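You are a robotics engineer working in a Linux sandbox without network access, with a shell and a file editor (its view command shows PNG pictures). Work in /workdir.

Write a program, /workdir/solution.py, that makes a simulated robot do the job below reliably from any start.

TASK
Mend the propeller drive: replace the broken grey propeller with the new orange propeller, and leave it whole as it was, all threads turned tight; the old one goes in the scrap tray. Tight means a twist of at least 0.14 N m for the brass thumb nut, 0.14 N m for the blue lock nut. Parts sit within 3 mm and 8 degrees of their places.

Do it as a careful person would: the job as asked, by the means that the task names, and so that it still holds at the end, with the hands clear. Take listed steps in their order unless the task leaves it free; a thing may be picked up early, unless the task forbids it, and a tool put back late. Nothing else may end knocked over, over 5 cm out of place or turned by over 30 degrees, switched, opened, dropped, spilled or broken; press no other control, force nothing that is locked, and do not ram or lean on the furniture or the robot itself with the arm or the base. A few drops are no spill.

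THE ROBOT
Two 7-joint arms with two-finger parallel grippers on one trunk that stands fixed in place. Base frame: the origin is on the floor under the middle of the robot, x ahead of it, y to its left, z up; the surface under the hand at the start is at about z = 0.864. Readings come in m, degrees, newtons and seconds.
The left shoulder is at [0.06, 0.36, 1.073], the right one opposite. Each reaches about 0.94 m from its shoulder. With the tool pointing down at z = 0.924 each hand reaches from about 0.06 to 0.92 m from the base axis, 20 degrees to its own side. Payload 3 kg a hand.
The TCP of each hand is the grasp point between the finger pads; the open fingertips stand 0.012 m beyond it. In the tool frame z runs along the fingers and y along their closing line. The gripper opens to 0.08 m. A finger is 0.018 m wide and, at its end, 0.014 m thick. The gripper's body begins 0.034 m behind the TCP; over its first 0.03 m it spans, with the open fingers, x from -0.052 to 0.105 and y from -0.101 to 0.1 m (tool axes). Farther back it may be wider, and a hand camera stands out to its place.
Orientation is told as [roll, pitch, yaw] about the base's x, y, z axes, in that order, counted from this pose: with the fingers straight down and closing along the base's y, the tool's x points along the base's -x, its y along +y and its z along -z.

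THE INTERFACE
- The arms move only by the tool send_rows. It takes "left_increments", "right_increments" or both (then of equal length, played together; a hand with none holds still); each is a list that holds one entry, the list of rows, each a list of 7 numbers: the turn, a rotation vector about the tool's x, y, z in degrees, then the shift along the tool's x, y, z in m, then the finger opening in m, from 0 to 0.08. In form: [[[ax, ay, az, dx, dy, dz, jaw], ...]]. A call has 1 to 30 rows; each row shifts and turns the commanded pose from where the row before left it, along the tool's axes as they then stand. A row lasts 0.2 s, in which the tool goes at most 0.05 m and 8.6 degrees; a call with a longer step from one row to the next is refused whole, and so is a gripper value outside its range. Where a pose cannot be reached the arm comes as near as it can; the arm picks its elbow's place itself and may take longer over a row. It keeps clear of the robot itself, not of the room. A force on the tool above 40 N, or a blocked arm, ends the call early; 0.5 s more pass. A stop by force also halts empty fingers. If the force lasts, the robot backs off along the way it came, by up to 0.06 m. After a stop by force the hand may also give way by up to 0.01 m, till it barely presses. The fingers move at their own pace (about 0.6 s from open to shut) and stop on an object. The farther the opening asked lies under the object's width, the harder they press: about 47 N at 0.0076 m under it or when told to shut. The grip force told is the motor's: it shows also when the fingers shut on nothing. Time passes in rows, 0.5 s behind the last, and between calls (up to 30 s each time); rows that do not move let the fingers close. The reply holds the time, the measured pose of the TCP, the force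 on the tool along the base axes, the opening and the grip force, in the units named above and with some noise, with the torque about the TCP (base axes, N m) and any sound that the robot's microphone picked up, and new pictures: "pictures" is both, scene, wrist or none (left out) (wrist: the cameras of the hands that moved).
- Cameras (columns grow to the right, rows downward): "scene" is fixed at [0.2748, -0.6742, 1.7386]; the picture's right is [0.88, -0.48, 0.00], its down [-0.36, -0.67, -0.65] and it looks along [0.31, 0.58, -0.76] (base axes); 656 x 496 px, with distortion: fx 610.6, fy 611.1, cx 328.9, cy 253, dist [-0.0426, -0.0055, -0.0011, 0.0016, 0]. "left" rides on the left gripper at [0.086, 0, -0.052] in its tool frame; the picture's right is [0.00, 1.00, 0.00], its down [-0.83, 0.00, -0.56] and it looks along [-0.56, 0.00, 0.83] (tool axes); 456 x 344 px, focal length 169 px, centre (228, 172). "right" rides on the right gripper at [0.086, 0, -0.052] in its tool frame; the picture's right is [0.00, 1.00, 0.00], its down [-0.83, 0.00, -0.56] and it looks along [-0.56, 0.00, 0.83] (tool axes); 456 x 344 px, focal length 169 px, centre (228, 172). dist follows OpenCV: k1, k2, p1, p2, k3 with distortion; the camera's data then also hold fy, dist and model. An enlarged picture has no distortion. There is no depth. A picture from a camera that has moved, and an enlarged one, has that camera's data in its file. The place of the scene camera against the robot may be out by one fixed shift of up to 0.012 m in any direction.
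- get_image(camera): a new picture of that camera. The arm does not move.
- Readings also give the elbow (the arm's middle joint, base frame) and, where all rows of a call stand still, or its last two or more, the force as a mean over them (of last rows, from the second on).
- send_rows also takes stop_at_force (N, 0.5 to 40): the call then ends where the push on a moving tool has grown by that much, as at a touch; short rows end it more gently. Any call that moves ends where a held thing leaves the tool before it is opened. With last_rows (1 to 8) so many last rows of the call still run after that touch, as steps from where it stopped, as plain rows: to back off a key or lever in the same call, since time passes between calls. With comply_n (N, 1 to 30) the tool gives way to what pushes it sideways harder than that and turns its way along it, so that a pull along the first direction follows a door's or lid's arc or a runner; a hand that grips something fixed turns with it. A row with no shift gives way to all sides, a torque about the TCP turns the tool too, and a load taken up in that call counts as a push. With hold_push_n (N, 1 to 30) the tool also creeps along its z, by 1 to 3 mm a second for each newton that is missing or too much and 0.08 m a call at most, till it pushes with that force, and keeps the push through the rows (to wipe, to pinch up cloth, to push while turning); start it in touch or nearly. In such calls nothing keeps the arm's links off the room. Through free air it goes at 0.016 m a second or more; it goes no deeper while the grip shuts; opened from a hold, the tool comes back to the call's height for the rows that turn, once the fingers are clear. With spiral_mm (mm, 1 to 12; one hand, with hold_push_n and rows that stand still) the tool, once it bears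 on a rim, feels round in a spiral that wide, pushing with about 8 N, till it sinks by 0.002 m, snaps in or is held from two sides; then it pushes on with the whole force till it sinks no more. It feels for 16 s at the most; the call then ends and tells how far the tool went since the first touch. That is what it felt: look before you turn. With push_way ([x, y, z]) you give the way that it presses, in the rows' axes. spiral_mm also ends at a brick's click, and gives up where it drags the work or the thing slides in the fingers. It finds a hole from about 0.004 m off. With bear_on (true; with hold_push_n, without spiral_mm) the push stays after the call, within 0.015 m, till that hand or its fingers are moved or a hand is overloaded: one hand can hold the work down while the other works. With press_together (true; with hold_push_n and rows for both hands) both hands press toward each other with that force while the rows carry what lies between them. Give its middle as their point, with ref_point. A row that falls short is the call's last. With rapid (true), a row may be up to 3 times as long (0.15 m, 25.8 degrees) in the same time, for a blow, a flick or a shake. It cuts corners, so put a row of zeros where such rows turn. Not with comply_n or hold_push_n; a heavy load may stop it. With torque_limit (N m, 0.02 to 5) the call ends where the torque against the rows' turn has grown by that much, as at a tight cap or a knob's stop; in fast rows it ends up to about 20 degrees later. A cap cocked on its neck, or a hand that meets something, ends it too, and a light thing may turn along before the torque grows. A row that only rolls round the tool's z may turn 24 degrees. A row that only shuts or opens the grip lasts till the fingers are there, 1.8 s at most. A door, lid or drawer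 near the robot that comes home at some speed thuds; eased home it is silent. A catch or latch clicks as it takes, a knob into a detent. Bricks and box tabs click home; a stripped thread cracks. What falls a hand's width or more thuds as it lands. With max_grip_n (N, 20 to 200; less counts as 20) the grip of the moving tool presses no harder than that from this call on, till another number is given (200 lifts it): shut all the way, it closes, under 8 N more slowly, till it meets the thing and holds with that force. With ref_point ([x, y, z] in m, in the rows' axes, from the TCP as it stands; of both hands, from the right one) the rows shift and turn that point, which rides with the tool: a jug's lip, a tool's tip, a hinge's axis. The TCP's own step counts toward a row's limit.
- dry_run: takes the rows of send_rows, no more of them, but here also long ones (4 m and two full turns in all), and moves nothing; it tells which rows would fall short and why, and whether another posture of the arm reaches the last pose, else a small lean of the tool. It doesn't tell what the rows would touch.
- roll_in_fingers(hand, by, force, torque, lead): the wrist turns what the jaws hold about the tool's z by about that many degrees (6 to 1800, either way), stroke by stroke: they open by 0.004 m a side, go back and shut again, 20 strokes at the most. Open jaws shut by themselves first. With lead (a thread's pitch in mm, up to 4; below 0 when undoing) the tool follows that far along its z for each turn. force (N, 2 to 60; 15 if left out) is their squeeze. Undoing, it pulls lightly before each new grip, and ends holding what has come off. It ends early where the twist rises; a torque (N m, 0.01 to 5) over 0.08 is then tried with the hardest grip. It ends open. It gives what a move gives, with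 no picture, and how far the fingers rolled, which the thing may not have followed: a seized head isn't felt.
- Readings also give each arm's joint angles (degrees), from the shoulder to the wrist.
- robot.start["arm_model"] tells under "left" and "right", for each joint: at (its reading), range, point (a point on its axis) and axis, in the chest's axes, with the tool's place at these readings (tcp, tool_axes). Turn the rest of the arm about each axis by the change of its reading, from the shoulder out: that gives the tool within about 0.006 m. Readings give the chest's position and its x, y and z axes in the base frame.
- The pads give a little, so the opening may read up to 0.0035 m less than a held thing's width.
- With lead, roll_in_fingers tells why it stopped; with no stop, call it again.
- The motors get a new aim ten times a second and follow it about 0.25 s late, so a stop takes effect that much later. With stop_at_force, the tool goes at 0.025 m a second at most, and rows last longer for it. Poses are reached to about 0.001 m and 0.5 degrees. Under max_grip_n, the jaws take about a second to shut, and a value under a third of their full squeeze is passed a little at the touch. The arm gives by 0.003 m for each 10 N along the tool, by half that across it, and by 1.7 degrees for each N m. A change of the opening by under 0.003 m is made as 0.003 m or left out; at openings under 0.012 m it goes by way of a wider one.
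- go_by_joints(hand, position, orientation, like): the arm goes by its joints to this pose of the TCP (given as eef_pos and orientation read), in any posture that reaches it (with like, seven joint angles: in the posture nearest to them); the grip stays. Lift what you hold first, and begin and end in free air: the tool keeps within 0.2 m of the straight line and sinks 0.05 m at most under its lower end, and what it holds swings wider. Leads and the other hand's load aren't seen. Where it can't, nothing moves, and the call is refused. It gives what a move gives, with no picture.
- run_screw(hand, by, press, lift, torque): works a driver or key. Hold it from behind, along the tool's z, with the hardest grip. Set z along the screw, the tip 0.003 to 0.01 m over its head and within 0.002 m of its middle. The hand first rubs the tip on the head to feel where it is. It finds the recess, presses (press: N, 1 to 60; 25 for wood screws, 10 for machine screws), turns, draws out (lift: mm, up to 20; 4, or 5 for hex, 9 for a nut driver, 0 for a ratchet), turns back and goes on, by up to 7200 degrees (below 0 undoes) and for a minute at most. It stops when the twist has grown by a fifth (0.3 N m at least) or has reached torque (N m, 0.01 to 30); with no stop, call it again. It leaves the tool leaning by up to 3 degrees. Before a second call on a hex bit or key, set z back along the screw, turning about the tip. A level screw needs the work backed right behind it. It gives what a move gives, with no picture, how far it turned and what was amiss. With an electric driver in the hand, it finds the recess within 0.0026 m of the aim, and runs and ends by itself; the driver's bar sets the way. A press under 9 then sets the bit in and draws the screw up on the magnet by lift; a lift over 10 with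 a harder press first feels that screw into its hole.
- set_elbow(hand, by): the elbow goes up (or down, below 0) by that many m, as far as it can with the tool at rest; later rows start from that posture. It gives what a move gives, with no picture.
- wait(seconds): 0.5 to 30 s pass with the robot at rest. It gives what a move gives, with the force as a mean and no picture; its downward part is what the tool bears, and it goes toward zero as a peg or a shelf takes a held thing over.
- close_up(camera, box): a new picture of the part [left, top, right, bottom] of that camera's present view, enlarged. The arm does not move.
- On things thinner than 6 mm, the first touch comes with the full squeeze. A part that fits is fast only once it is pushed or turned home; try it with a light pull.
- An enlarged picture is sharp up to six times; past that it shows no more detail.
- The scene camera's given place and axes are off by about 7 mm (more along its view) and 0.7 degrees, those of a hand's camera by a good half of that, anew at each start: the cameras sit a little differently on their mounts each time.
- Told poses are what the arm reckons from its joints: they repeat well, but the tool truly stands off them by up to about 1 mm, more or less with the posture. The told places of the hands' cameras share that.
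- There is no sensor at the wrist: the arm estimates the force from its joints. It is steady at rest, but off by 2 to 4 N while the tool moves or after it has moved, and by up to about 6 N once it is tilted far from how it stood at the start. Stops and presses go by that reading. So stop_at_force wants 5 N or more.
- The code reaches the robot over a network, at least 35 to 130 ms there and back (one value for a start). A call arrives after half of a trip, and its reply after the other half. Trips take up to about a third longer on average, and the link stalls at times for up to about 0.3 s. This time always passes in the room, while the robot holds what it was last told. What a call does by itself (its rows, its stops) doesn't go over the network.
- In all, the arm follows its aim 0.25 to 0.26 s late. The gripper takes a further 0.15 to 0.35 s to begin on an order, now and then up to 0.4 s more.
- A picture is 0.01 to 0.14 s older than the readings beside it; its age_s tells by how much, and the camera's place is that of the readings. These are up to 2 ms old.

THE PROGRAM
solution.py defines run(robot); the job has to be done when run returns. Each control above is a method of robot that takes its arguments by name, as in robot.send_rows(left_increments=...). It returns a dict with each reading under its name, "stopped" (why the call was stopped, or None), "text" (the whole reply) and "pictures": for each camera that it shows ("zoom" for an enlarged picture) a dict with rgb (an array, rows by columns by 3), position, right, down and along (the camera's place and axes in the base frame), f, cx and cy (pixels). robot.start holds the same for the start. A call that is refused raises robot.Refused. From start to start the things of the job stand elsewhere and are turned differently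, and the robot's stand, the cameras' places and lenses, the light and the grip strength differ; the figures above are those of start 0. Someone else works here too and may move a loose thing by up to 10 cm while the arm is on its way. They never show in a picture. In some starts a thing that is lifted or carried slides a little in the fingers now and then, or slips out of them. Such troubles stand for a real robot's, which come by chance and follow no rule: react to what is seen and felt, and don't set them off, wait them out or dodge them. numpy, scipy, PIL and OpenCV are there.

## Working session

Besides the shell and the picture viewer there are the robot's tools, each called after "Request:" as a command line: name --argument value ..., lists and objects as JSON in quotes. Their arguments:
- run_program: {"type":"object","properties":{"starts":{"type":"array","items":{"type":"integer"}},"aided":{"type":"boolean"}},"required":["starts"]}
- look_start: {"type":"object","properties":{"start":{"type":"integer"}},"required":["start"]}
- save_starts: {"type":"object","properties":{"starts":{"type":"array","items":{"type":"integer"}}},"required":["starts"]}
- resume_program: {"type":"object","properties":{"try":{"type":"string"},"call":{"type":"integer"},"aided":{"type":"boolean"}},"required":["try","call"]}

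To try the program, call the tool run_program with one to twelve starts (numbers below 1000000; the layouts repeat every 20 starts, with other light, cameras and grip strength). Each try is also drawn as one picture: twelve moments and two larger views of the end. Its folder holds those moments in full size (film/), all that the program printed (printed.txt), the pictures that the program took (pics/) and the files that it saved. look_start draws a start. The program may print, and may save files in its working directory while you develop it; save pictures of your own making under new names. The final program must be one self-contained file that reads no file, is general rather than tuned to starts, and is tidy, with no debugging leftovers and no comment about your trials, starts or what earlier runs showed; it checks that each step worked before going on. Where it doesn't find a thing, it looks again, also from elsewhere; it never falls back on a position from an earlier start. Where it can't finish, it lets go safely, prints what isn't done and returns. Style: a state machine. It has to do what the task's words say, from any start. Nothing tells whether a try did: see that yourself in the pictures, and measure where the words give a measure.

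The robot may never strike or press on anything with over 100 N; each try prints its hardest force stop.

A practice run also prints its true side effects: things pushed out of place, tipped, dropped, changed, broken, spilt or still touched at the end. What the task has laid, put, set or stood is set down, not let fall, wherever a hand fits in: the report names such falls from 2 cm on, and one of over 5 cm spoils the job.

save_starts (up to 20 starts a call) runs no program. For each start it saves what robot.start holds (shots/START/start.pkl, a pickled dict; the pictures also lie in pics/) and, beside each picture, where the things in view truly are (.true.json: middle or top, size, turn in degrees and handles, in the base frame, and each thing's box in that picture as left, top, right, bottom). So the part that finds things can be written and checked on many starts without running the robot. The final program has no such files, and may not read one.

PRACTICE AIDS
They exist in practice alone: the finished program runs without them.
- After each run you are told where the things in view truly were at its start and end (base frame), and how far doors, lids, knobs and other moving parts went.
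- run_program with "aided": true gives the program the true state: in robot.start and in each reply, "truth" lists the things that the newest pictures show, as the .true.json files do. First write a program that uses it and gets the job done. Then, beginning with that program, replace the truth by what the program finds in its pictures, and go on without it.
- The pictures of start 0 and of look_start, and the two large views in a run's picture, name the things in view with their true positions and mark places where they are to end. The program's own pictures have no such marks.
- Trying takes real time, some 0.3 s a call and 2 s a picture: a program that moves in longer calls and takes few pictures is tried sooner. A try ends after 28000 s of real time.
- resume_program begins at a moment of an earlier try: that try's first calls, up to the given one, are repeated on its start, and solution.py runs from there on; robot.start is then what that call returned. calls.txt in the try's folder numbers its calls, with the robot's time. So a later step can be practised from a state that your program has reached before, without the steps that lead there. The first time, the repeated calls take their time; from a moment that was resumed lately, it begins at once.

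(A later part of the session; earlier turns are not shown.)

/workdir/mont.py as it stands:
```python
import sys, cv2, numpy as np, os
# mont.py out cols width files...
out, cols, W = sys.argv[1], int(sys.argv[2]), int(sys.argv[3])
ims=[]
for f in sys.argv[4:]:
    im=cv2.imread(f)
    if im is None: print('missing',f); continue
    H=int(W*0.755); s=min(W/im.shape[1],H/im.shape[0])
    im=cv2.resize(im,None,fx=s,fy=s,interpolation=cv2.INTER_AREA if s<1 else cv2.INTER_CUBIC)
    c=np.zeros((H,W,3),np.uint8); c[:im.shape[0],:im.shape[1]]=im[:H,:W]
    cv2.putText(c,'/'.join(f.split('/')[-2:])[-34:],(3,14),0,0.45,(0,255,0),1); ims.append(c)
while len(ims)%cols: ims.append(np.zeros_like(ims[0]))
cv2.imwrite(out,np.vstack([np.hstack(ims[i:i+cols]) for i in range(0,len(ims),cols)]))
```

```bash
cd /workdir; head -8 runs/007_start14/printed.txt | cut -c1-175; tail -22 runs/007_start14/calls.txt | grep roll;  python3 mont.py tmp/m.png 3 500 runs/007_start14/a[036].png
```

```text
roll_in_fingers t 86.3 left [0.6753, 0.0199, 1.0184] [0.4, 0.1, -59.8] F [-0.3, 0.4, 0.5] T [-0.05, -0.04, -0.12] w 0.0409 g 0.0 J [15.0, 31.3, 18.1, 83.5, -10.6, 66.7, -25.0]
     ['fingers rolled: -360.0', 'strokes: 5']
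      TRUE brass thumb nut [0.675, 0.02, 0.999] yaw -90.0 tilt 0 [0.993, 1.004]
      TRUE blue lock nut [0.675, 0.02, 1.011] yaw 163.0 tilt 0 [1.005, 1.016]
roll_in_fingers t 122.8 left [0.6752, 0.0202, 1.0202] [0.4, 0.0, -59.8] F [-0.9, -0.1, -1.1] T [-0.05, 0.11, -0.26] w 0.036 g 0.0 J [16.1, 30.9, 16.6, 83.6, -9.6, 66.6, -25.6]
     ['fingers rolled: -360.0', 'strokes: 4']
      TRUE brass thumb nut [0.675, 0.02, 0.999] yaw -90.0 tilt 0 [0.993, 1.004]
      TRUE blue lock nut [0.675, 0.02, 1.012] yaw 164.0 tilt 0 [1.007, 1.018]
40 86.3 s roll_in_fingers
43 122.8 s roll_in_fingers
46 159.8 s roll_in_fingers
49 196.8 s roll_in_fingers
52 234.1 s roll_in_fingers
55 271.2 s roll_in_fingers
58 280.3 s roll_in_fingers
```

View /workdir/tmp/m.png

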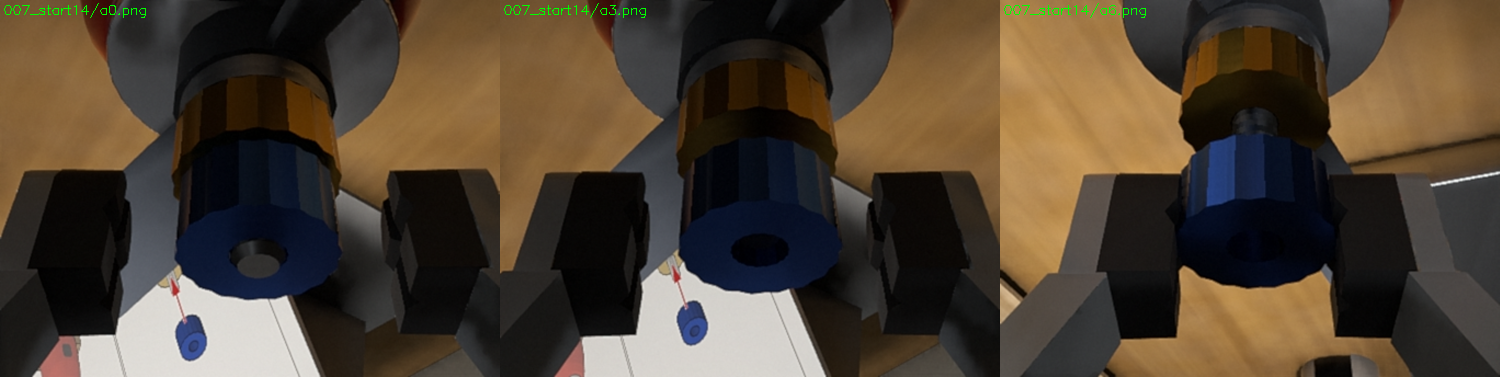

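```bash
cd /workdir; cat > lib0.py <<'EOF'
import numpy as np, cv2, pickle, time
from scipy.spatial.transform import Rotation as Rot
R0 = np.diag([-1., 1., -1.])
def rpy(o):
    return Rot.from_euler('xyz', o, degrees=True).as_matrix() @ R0
def to_rpy(R):
    return Rot.from_matrix(R @ R0).as_euler('xyz', degrees=True)
def down(yaw, pitch=0.):
    return Rot.from_euler('z', yaw, degrees=True).as_matrix() @ Rot.from_euler('y', pitch, degrees=True).as_matrix() @ R0
class X:
    def __init__(s, robot):
        s.r = robot; s.last = robot.start
        s.jaw = {h: (0. if robot.start[h + '_grasp_force'] > 5 else min(0.08, robot.start[h + '_width'])) for h in ('left', 'right')}
        s.cmd = {h: s.pose(h) for h in s.jaw}; s.n = {h: 1 for h in s.jaw}
    def pose(s, h):
        return np.array(s.last[h + '_eef_pos']), rpy(s.last[h + '_orientation'])
    def sync(s, h):
        s.cmd[h] = s.pose(h); s.n[h] = 1
    def show(s, h, tag=''):
        l = s.last
        print(tag, 't', l['t'], h[0], l[h+'_eef_pos'], l[h+'_orientation'], 'F', l[h+'_contact_force'], 'T', l[h+'_wrist_torque'][2], 'w', l[h+'_width'], 'g', l[h+'_grasp_force'], 'J7', l[h+'_joint angles'][6])
        extra = [x for x in l['text'].split('\n') if not x.startswith(('t:', 'left_', 'right_', 'chest', 'left joints allow', 'right joints allow'))]
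        if extra: print('    ', extra)
    def rows(s, h, rows, free=False, **kw):
        s.last = s.r.send_rows(**{h + '_increments': [[list(map(float, r)) for r in rows]]}, **kw)
        s.jaw[h] = rows[-1][6]
        p, R = s.cmd[h]
        for r in rows:
            p = p + R @ np.array(r[3:6], float); R = R @ Rot.from_rotvec(r[:3], degrees=True).as_matrix()
        s.cmd[h] = p, R
        if s.last['stopped'] or 'hold_push_n' in kw or 'comply_n' in kw: s.sync(h)
        elif free:
            s.n[h] += 1; k = max(1 / s.n[h], 0.15); pm, Rm = s.pose(h)
            s.cmd[h] = p + k * (pm - p), R @ Rot.from_rotvec(k * Rot.from_matrix(R.T @ Rm).as_rotvec()).as_matrix()
        return s.last
    def mk(s, h, p=None, R=None, jaw=None, step=0.04, ang=8.):
        p0, Rc = s.cmd[h]
        p = p0 if p is None else np.array(p, float); R = Rc if R is None else R
        jaw = s.jaw[h] if jaw is None else jaw
        rv = Rot.from_matrix(Rc.T @ R).as_rotvec()
        n = int(max(1, np.ceil(np.linalg.norm(p - p0) / step), np.ceil(np.degrees(np.linalg.norm(rv)) / ang)))
        dR = Rot.from_rotvec(rv / n).as_matrix(); out = []
        for i in range(n):
            out.append([*np.degrees(rv / n), *(Rc.T @ (p - p0) / n), jaw]); Rc = Rc @ dR
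        return out
    def move(s, h, p=None, R=None, jaw=None, step=0.04, ang=8., tag='', free=True, **kw):
        out = s.mk(h, p, R, jaw, step, ang)
        for i in range(0, len(out), 30):
            s.rows(h, out[i:i+30], free=free, **kw)
            if s.last['stopped']: break
        s.show(h, 'move ' + tag)
        return s.last
    def spin(s, h, deg, lead=0., per=24., tag='spin', **kw):
        n = int(np.ceil(abs(deg) / per - 1e-9))
        s.rows(h, [[0, 0, deg / n, 0, 0, lead * deg / 360 / n, s.jaw[h]]] * n, **kw); s.show(h, tag)
    def grip(s, h, jaw, **kw):
        s.rows(h, [[0,0,0,0,0,0,jaw]], **kw); s.show(h, 'grip')
    def call(s, name, h, **kw):
        s.last = getattr(s.r, name)(**kw); s.show(h, name)
        if name != 'wait':
            s.sync(h); s.jaw[h] = 0. if s.last[h + '_grasp_force'] > 5 else min(0.08, s.last[h + '_width'])
        return s.last
    def keep(s, name, r, key):
        p = r['pictures'][key]
        pickle.dump({'pic': p, 'truth': r.get('truth'), 'read': {k: v for k, v in s.last.items() if k not in ('pictures', 'arm_model')}}, open(name + '.pkl', 'wb'))
        cv2.imwrite(name + '.png', p['rgb'][:, :, ::-1])
        return p
    def img(s, cam, name):
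        return s.keep(name, s.r.get_image(camera=cam), cam)
    def zoom(s, cam, box, name):
        return s.keep(name, s.r.close_up(camera=cam, box=[int(round(b)) for b in box]), 'zoom')
    def cam(s, h):
        p, R = s.pose(h)
        return dict(position=p + R @ [0.086, 0, -0.052], right=R @ [0, 1., 0], down=R @ [-0.827, 0, -0.5623], along=R @ [-0.5623, 0, 0.827], f=168.9, cx=228., cy=172.)
    def zoom_at(s, cam, P, half, name):
        if cam == 'scene' and not hasattr(s, 'sc'):
            s.sc = s.r.start.get('pictures', {}).get('scene') or s.r.get_image(camera='scene')['pictures']['scene']
        c = s.sc if cam == 'scene' else s.cam(cam)
        W, H = (656, 496) if cam == 'scene' else (456, 344)
        u, v = proj(c, P); d = (np.array(P) - c['position']) @ c['along']
        hh = min(max(half / d * c['f'], H / 12), H / 2); hw = hh * W / H
        u = np.clip(u, hw, W - hw); v = np.clip(v, hh, H - hh)
        return s.zoom(cam, [u - hw, v - hh, u + hw, v + hh], name)
def proj(c, P):
    d = np.array(P, float) - c['position']; z = d @ c['along']
    return np.stack([c['cx'] + c['f'] * (d @ c['right']) / z, c['cy'] + c['f'] * (d @ c['down']) / z], -1)
def tr(robot, cam, *names):
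    t = robot.get_image(camera=cam).get('truth')
    if isinstance(t, dict): t = t.get('things', t)
    for a in t or []:
        if any(n in a['name'] for n in names):
            print('      TRUE', a['name'], a.get('centre'), 'yaw', a.get('yaw'), 'tilt', a.get('tilt'), a.get('foot_top_z'))
EOF
cat > e1.py <<'EOF'
def run(robot):
    x = X(robot); L = 'left'
    D = np.array([0.675, 0.0202, 0.])
    print(robot.dry_run(left_increments=[[[0,0,10,0,0,-0.01,0]]]))
    x.move(L, D + [0, 0, 1.06], down(71), step=0.01)
    x.zoom_at(L, D + [0, 0, 1.03], 0.04, 'a0')
    x.move(L, D + [0, 0, 1.05], down(80))
    x.move(L, D + [0, 0, 1.036], down(80), step=0.005)
    x.move(L, D + [0, 0, 1.015], down(80), step=0.001, stop_at_force=5)
    tr(robot, L, 'blue')
    x.zoom_at(L, D + [0, 0, 1.02], 0.03, 'a1')
    x.rows(L, [[0, 0, 0, 0, 0, 0, 0]] * 4, hold_push_n=5); x.show(L, 'push')
    tr(robot, L, 'blue')
    for i in range(3):
        x.spin(L, 96, per=12, hold_push_n=5)
        tr(robot, L, 'blue')
    x.rows(L, [[0, 0, 0, 0, 0, -0.001, 0]] * 4); x.show(L, 'pull')
    tr(robot, L, 'blue')
    x.rows(L, [[0, 0, 0, 0, 0, 0.001, 0]] * 3); x.show(L, 'back')
    for i in range(9):
        x.grip(L, 0.034)
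        x.spin(L, -288)
        x.grip(L, 0.0)
        x.spin(L, 288, lead=0.00125, torque_limit=0.3)
        tr(robot, L, 'blue')
        if x.last['stopped']: break
EOF
cat lib0.py e1.py > solution.py
```

```text
(no output)
```

Request:
resume_program --try "007_start14" --call 58 --aided true

```text
start 14: the program ran to its end; ended at 313 s after 29 calls; force stops 0; side effects: lock nut is still touched; picture: runs/008_start14/film.png
truly, at the start (base frame, m): new orange propeller middle [0.63, -0.28, 0.89], turned -90.0 degrees; spinner cone middle [0.675, 0.02, 1.013], turned -90.0 degrees; broken grey propeller middle [0.675, 0.038, 0.982], turned -90.0 degrees; scrap tray top [0.645, 0.36, 0.868], turned -90.0 degrees
truly, at the end (base frame, m): new orange propeller middle [0.63, -0.28, 0.89], turned -90.0 degrees; propeller washer middle [0.675, 0.02, 0.991], turned -90.0 degrees; brass thumb nut middle [0.675, 0.02, 0.999], turned -90.0 degrees; blue lock nut middle [0.675, 0.02, 1.015], turned 0.0 degrees; spinner cone middle [0.75, 0.449, 0.901], turned -90.0 degrees; broken grey propeller middle [0.675, 0.038, 0.982], turned -90.0 degrees; scrap tray top [0.645, 0.36, 0.868], turned -90.0 degrees; upper right workbench drawer middle [0.732, -0.119, 0.72], slid to 0.0 (shut 0.0, open 0.3); propeller leaflet middle [0.792, -0.328, 0.997], turned -99.0 degrees; scrap tray middle [0.645, 0.36, 0.875], turned -90.0 degrees; lower right workbench drawer middle [0.732, -0.119, 0.626], slid to 0.0 (shut 0.0, open 0.3); balsa sheet middle [0.966, 0.32, 0.872], turned -88.0 degrees
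truly, parts that move: upper right workbench drawer slides from 0 (shut) to 300 (open) mm: 0 at the start, 0 to 0 on the way, 0 at the end; lower right workbench drawer slides from 0 (shut) to 300 (open) mm: 0 at the start, 0 to 0 on the way, 0 at the end
.0, 80.4] F [-0.1, -0.1, 1.1] T 0.01 w 0.0226 g 35.8 J7 107.6
     ["stopped in row 10 (left hand): the force on the tool changed by as much as was asked; the commanded pose now lies on the row's line, as far along as the tool got"]
      TRUE blue lock nut [0.675, 0.02, 1.018] yaw -55.0 tilt 0 [1.012, 1.023]
push t 288.0 l [0.6751, 0.0202, 1.0275] [0.0, 0.1, 80.4] F [-1.2, 0.6, 5.9] T 0.0 w 0.0226 g 36.2 J7 107.6
      TRUE blue lock nut [0.675, 0.02, 1.017] yaw -55.0 tilt 0 [1.012, 1.023]
spin t 290.2 l [0.6752, 0.02, 1.0271] [0.3, -0.1, -15.7] F [-1.9, 0.2, 5.0] T -0.32 w 0.0226 g 36.1 J7 16.0
      TRUE blue lock nut [0.675, 0.02, 1.017] yaw -151.0 tilt 0 [1.012, 1.023]
spin t 292.4 l [0.6751, 0.0197, 1.0266] [0.1, 0.1, -112.0] F [-0.1, 1.6, 5.5] T 0.03 w 0.0226 g 35.8 J7 -75.8
      TRUE blue lock nut [0.675, 0.02, 1.017] yaw 113.0 tilt 0 [1.011, 1.022]
spin t 294.6 l [0.675, 0.0199, 1.0261] [-0.2, 0.3, 152.2] F [-1.4, -0.6, 3.6] T -0.09 w 0.0226 g 36.0 J7 -166.6
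      TRUE blue lock nut [0.675, 0.02, 1.016] yaw 17.0 tilt 0 [1.011, 1.022]
pull t 296.1 l [0.675, 0.0199, 1.0262] [-0.2, 0.2, 152.2] F [-0.3, -1.2, -4.6] T -0.02 w 0.0226 g 35.8 J7 -166.6
      TRUE blue lock nut [0.675, 0.02, 1.017] yaw 17.0 tilt 0 [1.011, 1.022]
back t 297.3 l [0.675, 0.0199, 1.0261] [-0.2, 0.3, 152.2] F [-1.0, -0.3, 1.5] T -0.06 w 0.0226 g 36.1 J7 -166.6
grip t 298.4 l [0.6749, 0.0202, 1.0252] [-0.2, 0.2, 152.2] F [0.3, 0.0, -0.2] T 0.15 w 0.0336 g 0.0 J7 -166.6
spin t 301.5 l [0.6752, 0.0203, 1.0252] [-0.1, 0.2, 80.3] F [-0.1, 0.9, 0.1] T 0.09 w 0.0336 g 0.0 J7 107.4
grip t 302.6 l [0.6751, 0.0204, 1.0253] [-0.1, 0.2, 80.3] F [-1.3, 1.0, 0.3] T 0.07 w 0.0229 g 37.3 J7 107.4
spin t 305.6 l [0.675, 0.0201, 1.0239] [-0.2, 0.2, 152.0] F [0.3, 0.3, -0.5] T -0.25 w 0.0229 g 36.6 J7 -166.8
      TRUE blue lock nut [0.675, 0.02, 1.016] yaw 89.0 tilt 0 [1.01, 1.021]
grip t 306.8 l [0.675, 0.02, 1.0239] [-0.2, 0.2, 152.0] F [0.3, 0.3, -0.5] T -0.22 w 0.0339 g 0.1 J7 -166.8
spin t 309.8 l [0.6757, 0.0204, 1.0234] [-0.1, 0.2, 80.8] F [-1.8, 2.0, 0.1] T -0.12 w 0.0339 g 0.0 J7 107.7
grip t 310.9 l [0.675, 0.0199, 1.0243] [0.0, 0.1, 80.0] F [-1.5, 1.4, 0.0] T -0.26 w 0.0226 g 36.8 J7 107.0
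spin t 313.2 l [0.6749, 0.02, 1.0239] [0.3, 0.0, -8.9] F [0.1, 0.9, 0.9] T -0.08 w 0.0226 g 37.3 J7 22.3
     ['stopped in row 5 (left hand): the torque grew by the amount asked; the commanded pose is now the measured one']
      TRUE blue lock nut [0.675, 0.02, 1.015] yaw 0.0 tilt 0 [1.01, 1.021]
```

```bash
cd /workdir; cut -c1-420 runs/008_start14/printed.txt
```

```text
{'stopped': None, 'text': 'every row is in reach', 'every row is in reach': '', 'truth': [{'name': 'new orange propeller', 'centre': [0.63, -0.28, 0.89], 'size': [0.254, 0.029, 0.012], 'yaw': -90.0, 'tilt': 0, 'foot_top_z': [0.884, 0.896]}, {'name': 'propeller washer', 'centre': [0.675, 0.02, 0.991], 'size': [0.027, 0.027, 0.005], 'yaw': -90.0, 'tilt': 0, 'foot_top_z': [0.988, 0.993]}, {'name': 'brass thumb nut', 'ce
move  t 281.5 l [0.6747, 0.0199, 1.0601] [0.0, 0.0, 71.1] F [-0.6, 0.0, 0.2] T -0.14 w 0.0226 g 36.4 J7 98.8
move  t 282.7 l [0.6751, 0.0201, 1.0499] [0.1, 0.1, 79.9] F [-0.4, 0.0, -0.2] T 0.11 w 0.0226 g 36.3 J7 107.2
move  t 283.9 l [0.6753, 0.0202, 1.0363] [0.1, 0.1, 79.9] F [-0.5, 0.7, 0.7] T 0.06 w 0.0226 g 36.1 J7 107.1
move  t 286.5 l [0.6751, 0.0202, 1.0275] [0.0, 0.0, 80.4] F [-0.1, -0.1, 1.1] T 0.01 w 0.0226 g 35.8 J7 107.6
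     ["stopped in row 10 (left hand): the force on the tool changed by as much as was asked; the commanded pose now lies on the row's line, as far along as the tool got"]
      TRUE blue lock nut [0.675, 0.02, 1.018] yaw -55.0 tilt 0 [1.012, 1.023]
push t 288.0 l [0.6751, 0.0202, 1.0275] [0.0, 0.1, 80.4] F [-1.2, 0.6, 5.9] T 0.0 w 0.0226 g 36.2 J7 107.6
      TRUE blue lock nut [0.675, 0.02, 1.017] yaw -55.0 tilt 0 [1.012, 1.023]
spin t 290.2 l [0.6752, 0.02, 1.0271] [0.3, -0.1, -15.7] F [-1.9, 0.2, 5.0] T -0.32 w 0.0226 g 36.1 J7 16.0
      TRUE blue lock nut [0.675, 0.02, 1.017] yaw -151.0 tilt 0 [1.012, 1.023]
spin t 292.4 l [0.6751, 0.0197, 1.0266] [0.1, 0.1, -112.0] F [-0.1, 1.6, 5.5] T 0.03 w 0.0226 g 35.8 J7 -75.8
      TRUE blue lock nut [0.675, 0.02, 1.017] yaw 113.0 tilt 0 [1.011, 1.022]
spin t 294.6 l [0.675, 0.0199, 1.0261] [-0.2, 0.3, 152.2] F [-1.4, -0.6, 3.6] T -0.09 w 0.0226 g 36.0 J7 -166.6
      TRUE blue lock nut [0.675, 0.02, 1.016] yaw 17.0 tilt 0 [1.011, 1.022]
pull t 296.1 l [0.675, 0.0199, 1.0262] [-0.2, 0.2, 152.2] F [-0.3, -1.2, -4.6] T -0.02 w 0.0226 g 35.8 J7 -166.6
      TRUE blue lock nut [0.675, 0.02, 1.017] yaw 17.0 tilt 0 [1.011, 1.022]
back t 297.3 l [0.675, 0.0199, 1.0261] [-0.2, 0.3, 152.2] F [-1.0, -0.3, 1.5] T -0.06 w 0.0226 g 36.1 J7 -166.6
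grip t 298.4 l [0.6749, 0.0202, 1.0252] [-0.2, 0.2, 152.2] F [0.3, 0.0, -0.2] T 0.15 w 0.0336 g 0.0 J7 -166.6
spin t 301.5 l [0.6752, 0.0203, 1.0252] [-0.1, 0.2, 80.3] F [-0.1, 0.9, 0.1] T 0.09 w 0.0336 g 0.0 J7 107.4
grip t 302.6 l [0.6751, 0.0204, 1.0253] [-0.1, 0.2, 80.3] F [-1.3, 1.0, 0.3] T 0.07 w 0.0229 g 37.3 J7 107.4
spin t 305.6 l [0.675, 0.0201, 1.0239] [-0.2, 0.2, 152.0] F [0.3, 0.3, -0.5] T -0.25 w 0.0229 g 36.6 J7 -166.8
      TRUE blue lock nut [0.675, 0.02, 1.016] yaw 89.0 tilt 0 [1.01, 1.021]
grip t 306.8 l [0.675, 0.02, 1.0239] [-0.2, 0.2, 152.0] F [0.3, 0.3, -0.5] T -0.22 w 0.0339 g 0.1 J7 -166.8
spin t 309.8 l [0.6757, 0.0204, 1.0234] [-0.1, 0.2, 80.8] F [-1.8, 2.0, 0.1] T -0.12 w 0.0339 g 0.0 J7 107.7
grip t 310.9 l [0.675, 0.0199, 1.0243] [0.0, 0.1, 80.0] F [-1.5, 1.4, 0.0] T -0.26 w 0.0226 g 36.8 J7 107.0
spin t 313.2 l [0.6749, 0.02, 1.0239] [0.3, 0.0, -8.9] F [0.1, 0.9, 0.9] T -0.08 w 0.0226 g 37.3 J7 22.3
     ['stopped in row 5 (left hand): the torque grew by the amount asked; the commanded pose is now the measured one']
      TRUE blue lock nut [0.675, 0.02, 1.015] yaw 0.0 tilt 0 [1.01, 1.021]
```

```bash
cd /workdir; tail -3 runs/008_start14/calls.txt; cat > e1.py <<'EOF'
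def run(robot):
    x = X(robot); L = 'left'
    D = np.array([0.675, 0.0202, 0.])
    x.grip(L, 0.032)
    x.spin(L, -96)
    for i in range(5):
        x.grip(L, 0.0, max_grip_n=200)
        x.spin(L, 288, lead=0.00125)
        x.grip(L, 0.032)
        x.spin(L, -288)
    tr(robot, L, 'blue', 'brass')
    x.spin(L, 96)
    x.zoom_at(L, D + [0, 0, 1.01], 0.03, 'a1')
    r = x.call('roll_in_fingers', L, hand=L, by=720, force=15, lead=1.25, torque=0.2)
    print(r['text'])
    tr(robot, L, 'blue', 'brass')
    x.zoom_at(L, D + [0, 0, 1.01], 0.03, 'a2')
    x.grip(L, 0.0)
    x.call('wait', L, seconds=0.5)
    for i in range(14):
        x.spin(L, 2 if i < 8 else 6)
        tr(robot, L, 'blue', 'brass')
EOF
cat lib0.py e1.py > solution.py
```

```text
85 310.9 s send_rows
86 313.2 s send_rows
87 313.2 s get_image
```

Request:
resume_program --try "008_start14" --call 86 --aided true

```text
start 14: the program ran to its end; ended at 386 s after 58 calls; force stops 0; side effects: lock nut is still touched; picture: runs/009_start14/film.png
truly, at the start (base frame, m): new orange propeller middle [0.63, -0.28, 0.89], turned -90.0 degrees; spinner cone middle [0.675, 0.02, 1.013], turned -90.0 degrees; broken grey propeller middle [0.675, 0.038, 0.982], turned -90.0 degrees; scrap tray top [0.645, 0.36, 0.868], turned -90.0 degrees
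truly, at the end (base frame, m): new orange propeller middle [0.63, -0.28, 0.89], turned -90.0 degrees; propeller washer middle [0.675, 0.02, 0.991], turned -90.0 degrees; brass thumb nut middle [0.675, 0.02, 0.999], turned -90.0 degrees; blue lock nut middle [0.675, 0.02, 1.01], turned -56.0 degrees; spinner cone middle [0.75, 0.449, 0.901], turned -90.0 degrees; broken grey propeller middle [0.675, 0.038, 0.982], turned -90.0 degrees; scrap tray top [0.645, 0.36, 0.868], turned -90.0 degrees; upper right workbench drawer middle [0.732, -0.119, 0.72], slid to 0.0 (shut 0.0, open 0.3); propeller leaflet middle [0.792, -0.328, 0.997], turned -99.0 degrees; scrap tray middle [0.645, 0.36, 0.875], turned -90.0 degrees; lower right workbench drawer middle [0.732, -0.119, 0.626], slid to 0.0 (shut 0.0, open 0.3); balsa sheet middle [0.966, 0.32, 0.872], turned -88.0 degrees
truly, parts that move: upper right workbench drawer slides from 0 (shut) to 300 (open) mm: 0 at the start, 0 to 0 on the way, 0 at the end; lower right workbench drawer slides from 0 (shut) to 300 (open) mm: 0 at the start, 0 to 0 on the way, 0 at the end
0.0 tilt 0 [0.993, 1.004]
      TRUE blue lock nut [0.675, 0.02, 1.01] yaw -56.0 tilt 0 [1.004, 1.016]
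spin t 379.9 l [0.675, 0.0202, 1.0175] [0.2, -0.2, -14.7] F [-0.3, -1.1, 0.3] T 0.31 w 0.0226 g 36.8 J7 16.7
      TRUE brass thumb nut [0.675, 0.02, 0.999] yaw -90.0 tilt 0 [0.993, 1.004]
      TRUE blue lock nut [0.675, 0.02, 1.01] yaw -56.0 tilt 0 [1.004, 1.016]
spin t 380.7 l [0.6751, 0.0201, 1.0175] [0.2, -0.2, -16.6] F [0.0, -1.3, -0.1] T 0.3 w 0.0226 g 37.6 J7 14.9
      TRUE brass thumb nut [0.675, 0.02, 0.999] yaw -90.0 tilt 0 [0.993, 1.004]
      TRUE blue lock nut [0.675, 0.02, 1.01] yaw -56.0 tilt 0 [1.004, 1.016]
spin t 381.5 l [0.6751, 0.0202, 1.0175] [0.2, -0.2, -18.6] F [-0.7, 1.4, 0.1] T 0.22 w 0.0229 g 37.0 J7 13.0
      TRUE brass thumb nut [0.675, 0.02, 0.999] yaw -90.0 tilt 0 [0.993, 1.004]
      TRUE blue lock nut [0.675, 0.02, 1.01] yaw -56.0 tilt 0 [1.004, 1.016]
spin t 382.3 l [0.675, 0.0202, 1.0175] [0.2, -0.2, -25.2] F [-0.2, 0.0, 1.0] T 0.07 w 0.0232 g 36.8 J7 6.7
      TRUE brass thumb nut [0.675, 0.02, 0.999] yaw -90.0 tilt 0 [0.993, 1.004]
      TRUE blue lock nut [0.675, 0.02, 1.01] yaw -56.0 tilt 0 [1.004, 1.016]
spin t 383.1 l [0.6751, 0.0202, 1.0175] [0.2, -0.2, -31.0] F [-0.2, -0.3, 0.9] T -0.07 w 0.0229 g 37.5 J7 1.1
      TRUE brass thumb nut [0.675, 0.02, 0.999] yaw -90.0 tilt 0 [0.993, 1.004]
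      TRUE blue lock nut [0.675, 0.02, 1.01] yaw -56.0 tilt 0 [1.004, 1.016]
spin t 383.9 l [0.675, 0.0202, 1.0175] [0.2, -0.2, -37.4] F [1.3, 0.0, -0.4] T 0.1 w 0.0226 g 37.2 J7 -4.9
      TRUE brass thumb nut [0.675, 0.02, 0.999] yaw -90.0 tilt 0 [0.993, 1.004]
      TRUE blue lock nut [0.675, 0.02, 1.01] yaw -56.0 tilt 0 [1.004, 1.016]
spin t 384.8 l [0.6751, 0.0202, 1.0175] [0.1, -0.2, -42.8] F [0.3, -0.3, -0.2] T 0.14 w 0.0226 g 37.8 J7 -10.1
      TRUE brass thumb nut [0.675, 0.02, 0.999] yaw -90.0 tilt 0 [0.993, 1.004]
      TRUE blue lock nut [0.675, 0.02, 1.01] yaw -56.0 tilt 0 [1.004, 1.016]
spin t 385.6 l [0.6751, 0.0202, 1.0175] [0.2, -0.1, -48.8] F [0.3, -0.2, 0.7] T 0.22 w 0.0229 g 37.0 J7 -15.9
      TRUE brass thumb nut [0.675, 0.02, 0.999] yaw -90.0 tilt 0 [0.993, 1.004]
      TRUE blue lock nut [0.675, 0.02, 1.01] yaw -56.0 tilt 0 [1.004, 1.016]
spin t 386.4 l [0.6751, 0.0202, 1.0175] [0.2, -0.1, -55.2] F [-0.3, -1.2, -0.1] T 0.08 w 0.0232 g 36.7 J7 -22.0
      TRUE brass thumb nut [0.675, 0.02, 0.999] yaw -90.0 tilt 0 [0.993, 1.004]
      TRUE blue lock nut [0.675, 0.02, 1.01] yaw -56.0 tilt 0 [1.004, 1.015]
```

```bash
cd /workdir; cut -c1-220 runs/009_start14/printed.txt | tail -n +19
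```

```text
grip t 349.8 l [0.6751, 0.0203, 1.0191] [-0.2, 0.0, 87.1] F [-1.1, -0.9, -0.7] T -0.04 w 0.0229 g 36.8 J7 113.7
spin t 352.8 l [0.6748, 0.0202, 1.018] [-0.3, 0.2, 159.1] F [-0.1, -0.6, -0.5] T 0.07 w 0.0229 g 37.2 J7 -160.0
grip t 354.0 l [0.6748, 0.0202, 1.0181] [-0.3, 0.2, 159.2] F [0.2, -0.4, -0.5] T 0.06 w 0.0319 g 0.1 J7 -159.9
spin t 356.9 l [0.6753, 0.0203, 1.0178] [-0.1, -0.1, 87.7] F [-1.2, -0.3, 0.0] T -0.23 w 0.0319 g 0.1 J7 114.3
      TRUE brass thumb nut [0.675, 0.02, 0.999] yaw -90.0 tilt 0 [0.993, 1.004]
      TRUE blue lock nut [0.675, 0.02, 1.01] yaw 3.0 tilt 0 [1.005, 1.016]
spin t 358.3 l [0.6749, 0.02, 1.0181] [0.2, -0.3, -9.1] F [-0.3, -0.2, 0.0] T -0.03 w 0.0319 g 0.0 J7 22.1
roll_in_fingers t 372.7 l [0.6749, 0.0202, 1.0176] [0.2, -0.1, -3.5] F [-0.2, 0.8, 0.3] T -0.08 w 0.036 g 0.2 J7 27.4
     ['fingers rolled: 42.0', 'strokes: 2', 'stopped: the twist at the wrist rose to the torque asked for']
t: 372.7
left_eef_pos: [0.6749, 0.0202, 1.0176]
left_orientation: [0.2, -0.1, -3.5]
left_contact_force: [-0.2, 0.8, 0.3]
left_mean force: [-0.21, 0.83, 0.29]
left_wrist_torque: [-0.03, -0.11, -0.08]
left_width: 0.036
left_grasp_force: 0.2
left_joint angles: [24.3, 30.3, 5.9, 83.7, -3.5, 66.1, 27.4]
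left_elbow: [0.2658, 0.257, 1.3041]
right_eef_pos: [0.4996, -0.3497, 1.2501]
right_orientation: [0.0, 0.0, 0.0]
right_contact_force: [1.1, -0.6, -1.9]
right_mean force: [0.97, -0.53, -1.76]
right_wrist_torque: [-0.01, 0.07, -0.06]
right_width: 0.08
right_grasp_force: 0.1
right_joint angles: [11.1, -21.3, -7.9, 114.4, -2.8, 86.7, 4.0]
right_elbow: [0.0241, -0.3782, 1.3969]
chest position: [0.0001, 0.0001, 1.0731]
chest axes: [[1.0, 0.0, 0.0], [0.0, 1.0, 0.0], [0.0, 0.0, 1.0]]
fingers rolled: 42.0
strokes: 2
stopped: the twist at the wrist rose to the torque asked for
      TRUE brass thumb nut [0.675, 0.02, 0.999] yaw -90.0 tilt 0 [0.993, 1.004]
      TRUE blue lock nut [0.675, 0.02, 1.01] yaw -49.0 tilt 0 [1.005, 1.016]
grip t 374.0 l [0.6749, 0.0202, 1.0175] [0.2, -0.1, -3.5] F [-0.1, 0.8, 0.5] T -0.07 w 0.0226 g 37.2 J7 27.4
wait t 375.1 l [0.6749, 0.0202, 1.0175] [0.2, -0.1, -3.5] F [0.0, 0.8, 0.4] T -0.09 w 0.0226 g 36.5 J7 27.4
spin t 375.8 l [0.6749, 0.0202, 1.0175] [0.2, -0.1, -4.9] F [-0.3, -0.2, -0.7] T 0.06 w 0.0226 g 37.7 J7 26.0
      TRUE brass thumb nut [0.675, 0.02, 0.999] yaw -90.0 tilt 0 [0.993, 1.004]
      TRUE blue lock nut [0.675, 0.02, 1.01] yaw -50.0 tilt 0 [1.005, 1.016]
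spin t 376.6 l [0.6749, 0.0202, 1.0175] [0.2, -0.1, -7.0] F [-0.1, 1.0, -0.7] T 0.23 w 0.0226 g 37.2 J7 24.0
      TRUE brass thumb nut [0.675, 0.02, 0.999] yaw -90.0 tilt 0 [0.993, 1.004]
      TRUE blue lock nut [0.675, 0.02, 1.01] yaw -52.0 tilt 0 [1.005, 1.016]
spin t 377.4 l [0.6749, 0.0202, 1.0175] [0.2, -0.2, -9.1] F [0.1, -0.2, 0.3] T -0.08 w 0.0226 g 36.6 J7 22.1
      TRUE brass thumb nut [0.675, 0.02, 0.999] yaw -90.0 tilt 0 [0.993, 1.004]
      TRUE blue lock nut [0.675, 0.02, 1.01] yaw -54.0 tilt 0 [1.005, 1.016]
spin t 378.2 l [0.6749, 0.0202, 1.0175] [0.2, -0.1, -11.0] F [0.8, -0.6, -0.2] T 0.2 w 0.0226 g 37.1 J7 20.2
      TRUE brass thumb nut [0.675, 0.02, 0.999] yaw -90.0 tilt 0 [0.993, 1.004]
      TRUE blue lock nut [0.675, 0.02, 1.01] yaw -56.0 tilt 0 [1.004, 1.016]
spin t 379.0 l [0.675, 0.0202, 1.0175] [0.2, -0.1, -12.8] F [-0.8, -1.4, -0.1] T 0.28 w 0.0226 g 36.6 J7 18.5
      TRUE brass thumb nut [0.675, 0.02, 0.999] yaw -90.0 tilt 0 [0.993, 1.004]
      TRUE blue lock nut [0.675, 0.02, 1.01] yaw -56.0 tilt 0 [1.004, 1.016]
spin t 379.9 l [0.675, 0.0202, 1.0175] [0.2, -0.2, -14.7] F [-0.3, -1.1, 0.3] T 0.31 w 0.0226 g 36.8 J7 16.7
      TRUE brass thumb nut [0.675, 0.02, 0.999] yaw -90.0 tilt 0 [0.993, 1.004]
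      TRUE blue lock nut [0.675, 0.02, 1.01] yaw -56.0 tilt 0 [1.004, 1.016]
spin t 380.7 l [0.6751, 0.0201, 1.0175] [0.2, -0.2, -16.6] F [0.0, -1.3, -0.1] T 0.3 w 0.0226 g 37.6 J7 14.9
      TRUE brass thumb nut [0.675, 0.02, 0.999] yaw -90.0 tilt 0 [0.993, 1.004]
      TRUE blue lock nut [0.675, 0.02, 1.01] yaw -56.0 tilt 0 [1.004, 1.016]
spin t 381.5 l [0.6751, 0.0202, 1.0175] [0.2, -0.2, -18.6] F [-0.7, 1.4, 0.1] T 0.22 w 0.0229 g 37.0 J7 13.0
      TRUE brass thumb nut [0.675, 0.02, 0.999] yaw -90.0 tilt 0 [0.993, 1.004]
      TRUE blue lock nut [0.675, 0.02, 1.01] yaw -56.0 tilt 0 [1.004, 1.016]
spin t 382.3 l [0.675, 0.0202, 1.0175] [0.2, -0.2, -25.2] F [-0.2, 0.0, 1.0] T 0.07 w 0.0232 g 36.8 J7 6.7
      TRUE brass thumb nut [0.675, 0.02, 0.999] yaw -90.0 tilt 0 [0.993, 1.004]
      TRUE blue lock nut [0.675, 0.02, 1.01] yaw -56.0 tilt 0 [1.004, 1.016]
spin t 383.1 l [0.6751, 0.0202, 1.0175] [0.2, -0.2, -31.0] F [-0.2, -0.3, 0.9] T -0.07 w 0.0229 g 37.5 J7 1.1
      TRUE brass thumb nut [0.675, 0.02, 0.999] yaw -90.0 tilt 0 [0.993, 1.004]
      TRUE blue lock nut [0.675, 0.02, 1.01] yaw -56.0 tilt 0 [1.004, 1.016]
spin t 383.9 l [0.675, 0.0202, 1.0175] [0.2, -0.2, -37.4] F [1.3, 0.0, -0.4] T 0.1 w 0.0226 g 37.2 J7 -4.9
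      TRUE brass thumb nut [0.675, 0.02, 0.999] yaw -90.0 tilt 0 [0.993, 1.004]
      TRUE blue lock nut [0.675, 0.02, 1.01] yaw -56.0 tilt 0 [1.004, 1.016]
spin t 384.8 l [0.6751, 0.0202, 1.0175] [0.1, -0.2, -42.8] F [0.3, -0.3, -0.2] T 0.14 w 0.0226 g 37.8 J7 -10.1
      TRUE brass thumb nut [0.675, 0.02, 0.999] yaw -90.0 tilt 0 [0.993, 1.004]
      TRUE blue lock nut [0.675, 0.02, 1.01] yaw -56.0 tilt 0 [1.004, 1.016]
spin t 385.6 l [0.6751, 0.0202, 1.0175] [0.2, -0.1, -48.8] F [0.3, -0.2, 0.7] T 0.22 w 0.0229 g 37.0 J7 -15.9
      TRUE brass thumb nut [0.675, 0.02, 0.999] yaw -90.0 tilt 0 [0.993, 1.004]
      TRUE blue lock nut [0.675, 0.02, 1.01] yaw -56.0 tilt 0 [1.004, 1.016]
spin t 386.4 l [0.6751, 0.0202, 1.0175] [0.2, -0.1, -55.2] F [-0.3, -1.2, -0.1] T 0.08 w 0.0232 g 36.7 J7 -22.0
      TRUE brass thumb nut [0.675, 0.02, 0.999] yaw -90.0 tilt 0 [0.993, 1.004]
      TRUE blue lock nut [0.675, 0.02, 1.01] yaw -56.0 tilt 0 [1.004, 1.015]
```

```bash
cd /workdir; tail -3 runs/009_start14/calls.txt; cat > e1.py <<'EOF'
def series(x, L, deg, n, tag):
    T = []; Y = []
    for i in range(n):
        x.rows(L, [[0, 0, deg, 0, 0, 0, x.jaw[L]]])
        T.append(x.last[L + '_wrist_torque'][2]); Y.append(np.degrees(Rot.from_matrix(x.cmd[L][1].T @ x.pose(L)[1]).as_rotvec()[2]))
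    print(tag, 'T mean %.3f sd %.3f' % (np.mean(T), np.std(T)), 'lag %.2f sd %.2f' % (np.mean(Y), np.std(Y)), T)
def run(robot):
    x = X(robot); L = 'left'
    D = np.array([0.675, 0.0202, 0.])
    series(x, L, 3, 24, 'gripped')
    tr(robot, L, 'blue', 'brass')
    x.grip(L, 0.032)
    x.spin(L, -81)
    x.spin(L, 9)
    series(x, L, 3, 24, 'open')
    series(x, L, -3, 12, 'open back')
    for tq in (0.25, 0.4):
        r = x.call('roll_in_fingers', L, hand=L, by=90, force=15, lead=1.25, torque=tq)
        tr(robot, L, 'blue', 'brass')
EOF
cat lib0.py e1.py > solution.py
```

```text
142 385.6 s get_image
143 386.4 s send_rows
144 386.4 s get_image
```

Request:
resume_program --try "009_start14" --call 143 --aided true

```text
start 14: the program ran to its end; ended at 461 s after 68 calls; force stops 0; side effects: none; picture: runs/010_start14/film.png
truly, at the start (base frame, m): new orange propeller middle [0.63, -0.28, 0.89], turned -90.0 degrees; spinner cone middle [0.675, 0.02, 1.013], turned -90.0 degrees; broken grey propeller middle [0.675, 0.038, 0.982], turned -90.0 degrees; scrap tray top [0.645, 0.36, 0.868], turned -90.0 degrees
truly, at the end (base frame, m): new orange propeller middle [0.63, -0.28, 0.89], turned -90.0 degrees; propeller washer middle [0.675, 0.02, 0.991], turned -90.0 degrees; brass thumb nut middle [0.675, 0.02, 0.999], turned -90.0 degrees; blue lock nut middle [0.675, 0.02, 1.01], turned -56.0 degrees; spinner cone middle [0.75, 0.449, 0.901], turned -90.0 degrees; broken grey propeller middle [0.675, 0.038, 0.982], turned -90.0 degrees; scrap tray top [0.645, 0.36, 0.868], turned -90.0 degrees; upper right workbench drawer middle [0.732, -0.119, 0.72], slid to 0.0 (shut 0.0, open 0.3); propeller leaflet middle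 [0.792, -0.328, 0.997], turned -99.0 degrees; scrap tray middle [0.645, 0.36, 0.875], turned -90.0 degrees; lower right workbench drawer middle [0.732, -0.119, 0.626], slid to 0.0 (shut 0.0, open 0.3); balsa sheet middle [0.966, 0.32, 0.872], turned -88.0 degrees
truly, parts that move: upper right workbench drawer slides from 0 (shut) to 300 (open) mm: 0 at the start, 0 to 0 on the way, 0 at the end; lower right workbench drawer slides from 0 (shut) to 300 (open) mm: 0 at the start, 0 to 0 on the way, 0 at the end
gripped T mean 0.111 sd 0.143 lag -0.22 sd 0.20 [-0.06, -0.11, -0.11, -0.12, 0.17, 0.22, 0.25, 0.26, 0.08, 0.21, 0.21, 0.01, 0.02, 0.04, 0.22, 0.24, 0.29, 0.43, 0.06, 0.12, 0.13, 0.14, -0.09, 0.05]
      TRUE brass thumb nut [0.675, 0.02, 0.999] yaw -90.0 tilt 0 [0.993, 1.004]
      TRUE blue lock nut [0.675, 0.02, 1.01] yaw -56.0 tilt 0 [1.004, 1.016]
grip t 405.8 l [0.6752, 0.02, 1.0175] [0.0, 0.0, -127.2] F [-0.6, -0.1, -0.4] T -0.26 w 0.0325 g 0.1 J7 -90.5
spin t 407.2 l [0.675, 0.0196, 1.0173] [0.4, 0.0, -46.0] F [0.5, -0.3, 1.6] T -0.07 w 0.0325 g 0.1 J7 -13.0
spin t 407.9 l [0.6749, 0.0198, 1.0176] [0.4, 0.1, -55.4] F [0.5, 0.1, -1.0] T -0.18 w 0.0325 g 0.0 J7 -21.9
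open T mean -0.118 sd 0.108 lag 0.19 sd 0.13 [0.02, -0.14, -0.29, -0.01, -0.02, -0.02, -0.15, -0.24, -0.21, -0.07, -0.02, -0.12, -0.16, -0.42, -0.06, -0.01, -0.08, 0.02, -0.12, -0.15, -0.02, -0.24, -0.12, -0.21]
open back T mean -0.112 sd 0.059 lag 0.13 sd 0.10 [-0.08, -0.04, -0.03, -0.18, -0.15, -0.11, 0.0, -0.19, -0.12, -0.16, -0.12, -0.16]
roll_in_fingers t 444.2 l [0.6743, 0.02, 1.0173] [-0.5, 0.0, 178.5] F [-0.1, 0.6, 0.4] T -0.16 w 0.0362 g 0.1 J7 -141.6
     ['fingers rolled: 90.0', 'strokes: 2']
      TRUE brass thumb nut [0.675, 0.02, 0.999] yaw -90.0 tilt 0 [0.993, 1.004]
      TRUE blue lock nut [0.675, 0.02, 1.01] yaw -56.0 tilt 0 [1.004, 1.015]
roll_in_fingers t 461.0 l [0.6748, 0.02, 1.0176] [-0.3, 0.1, 148.4] F [-0.9, -0.2, 0.2] T -0.03 w 0.0374 g 0.1 J7 -170.2
     ['fingers rolled: 90.0', 'strokes: 2']
      TRUE brass thumb nut [0.675, 0.02, 0.999] yaw -90.0 tilt 0 [0.993, 1.004]
      TRUE blue lock nut [0.675, 0.02, 1.01] yaw -56.0 tilt 0 [1.004, 1.015]
```

```bash
cd /workdir; cut -c1-420 runs/010_start14/printed.txt | head -4
```

```text
gripped T mean 0.111 sd 0.143 lag -0.22 sd 0.20 [-0.06, -0.11, -0.11, -0.12, 0.17, 0.22, 0.25, 0.26, 0.08, 0.21, 0.21, 0.01, 0.02, 0.04, 0.22, 0.24, 0.29, 0.43, 0.06, 0.12, 0.13, 0.14, -0.09, 0.05]
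      TRUE brass thumb nut [0.675, 0.02, 0.999] yaw -90.0 tilt 0 [0.993, 1.004]
      TRUE blue lock nut [0.675, 0.02, 1.01] yaw -56.0 tilt 0 [1.004, 1.016]
grip t 405.8 l [0.6752, 0.02, 1.0175] [0.0, 0.0, -127.2] F [-0.6, -0.1, -0.4] T -0.26 w 0.0325 g 0.1 J7 -90.5
```

```bash
cd /workdir; cat >> lib0.py <<'EOF'
def turnrows(deg, jaw, lead=0.):
    n = int(np.ceil(abs(deg) / 24 - 1e-9))
    return [[0, 0, deg / n, 0, 0, lead * deg / 360 / n, jaw]] * n
def still(jaw, dz=0.):
    return [[0, 0, 0, 0, 0, dz, jaw]]
def yaw_of(R):
    return to_rpy(R)[2]
def turn_to(x, h, y0, y1, jaw=None):
    x.rows(h, turnrows(y0 - y1, x.jaw[h] if jaw is None else jaw))
def undo(x, L, D, z, w, name):
    x.move(L, D + [0, 0, 1.06], down(0), jaw=w + 0.012)
    x.move(L, D + [0, 0, z], down(0), step=0.015)
    turn_to(x, L, 0, -230)
    for i in range(25):
        x.rows(L, still(0) + turnrows(-312, 0, 0.00125)); z0 = x.pose(L)[0][2]; x.show(L, 'undo%d' % i)
        x.rows(L, still(0, -0.003) + still(0)); dz = x.pose(L)[0][2] - z0
        print('   pull', round(dz, 4), x.last[L + '_contact_force'])
        if dz > 0.0018: break
        x.rows(L, still(0, 0.003) + still(w + 0.008) + turnrows(312, w + 0.008))
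    tr(x.r, L, name)
    x.zoom_at(L, x.pose(L)[0] - [0, 0, 0.006], 0.025, name + '_held0')
    x.move(L, D + [0, 0, 1.055], step=0.008)
def park(x, L, P, name, zt, w, yaw=0):
    x.move(L, [0.76, 0.12, 1.055], down(yaw))
    x.move(L, [P[0], P[1], 0.96], down(yaw))
    x.move(L, [P[0], P[1], zt + 0.01], down(yaw), step=0.02)
    x.zoom_at(L, x.pose(L)[0] - [0, 0, 0.006], 0.025, name + '_held1')
    x.move(L, [P[0], P[1], zt - 0.006], down(yaw), step=0.002, stop_at_force=5, free=False)
    x.grip(L, w)
    x.move(L, [P[0], P[1], 0.96], down(yaw), step=0.02)
    x.img(L, name + '_parked'); x.zoom_at(L, [P[0], P[1], 0.87], 0.04, name + '_parkedz')
    tr(x.r, L, name)
    x.move(L, [P[0], P[1], 1.06], down(yaw))
EOF
cat > e1.py <<'EOF'
def run(robot):
    x = X(robot); L = 'left'
    D = np.array([0.675, 0.02, 0.])
    x.move('right', [0.50, -0.35, 1.25], down(0, 0))
    x.move(L, [0.70, 0.36, 1.20], down(0)); x.img(L, 'survey1')
    x.move(L, D + [0, 0, 1.20], down(0)); x.img(L, 'survey0')
    x.move(L, D + [0, 0, 1.10], down(0)); x.zoom_at(L, D + [0, 0, 1.0], 0.06, 'cone_y0')
    turn_to(x, L, 0, -180); x.zoom_at(L, D + [0, 0, 1.0], 0.06, 'cone_y180')
    turn_to(x, L, -180, -90); x.zoom_at(L, D + [0, 0, 1.0], 0.06, 'cone_y90')
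    x.move(L, D + [0, 0, 1.025], down(-90), step=0.02)
    x.move(L, D + [0, 0, 1.010], down(-90), step=0.002, stop_at_force=5, free=False)
    x.grip(L, 0)
    x.zoom_at(L, D + [0, 0, 0.99], 0.04, 'cone_held0')
    x.move(L, D + [0, 0, 1.03], step=0.002, free=False)
    x.move(L, D + [0, 0, 1.08], step=0.01)
    x.zoom_at(L, x.pose(L)[0] - [0, 0, 0.026], 0.04, 'cone_held00')
    x.move(L, [0.76, 0.12, 1.08], down(-90))
    x.move(L, [0.78, 0.56, 0.96], down(-90))
    x.move(L, [0.78, 0.56, 0.912], down(-90), step=0.02)
    x.zoom_at(L, x.pose(L)[0] - [0, 0, 0.026], 0.04, 'cone_held1')
    x.move(L, [0.78, 0.56, 0.895], down(-90), step=0.002, stop_at_force=5, free=False)
    x.grip(L, 0.08)
    x.move(L, [0.78, 0.56, 0.96], down(-90), step=0.02); x.img(L, 'cone_parked'); x.zoom_at(L, [0.78, 0.56, 0.89], 0.06, 'cone_parkedz')
    x.move(L, [0.78, 0.56, 1.08], down(0))
    undo(x, L, D, 1.0175, 0.024, 'blue')
    park(x, L, [0.78, 0.41], 'blue', 0.8775, 0.04)
    undo(x, L, D, 1.0065, 0.027, 'brass')
    park(x, L, [0.78, 0.33], 'brass', 0.8775, 0.04)
    x.move(L, D + [0, 0, 1.06], down(0), jaw=0.04)
    x.zoom_at(L, D + [0, 0, 1.0], 0.03, 'washer_on')
EOF
cat lib0.py e1.py > solution.py
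```

```text
(no output)
```

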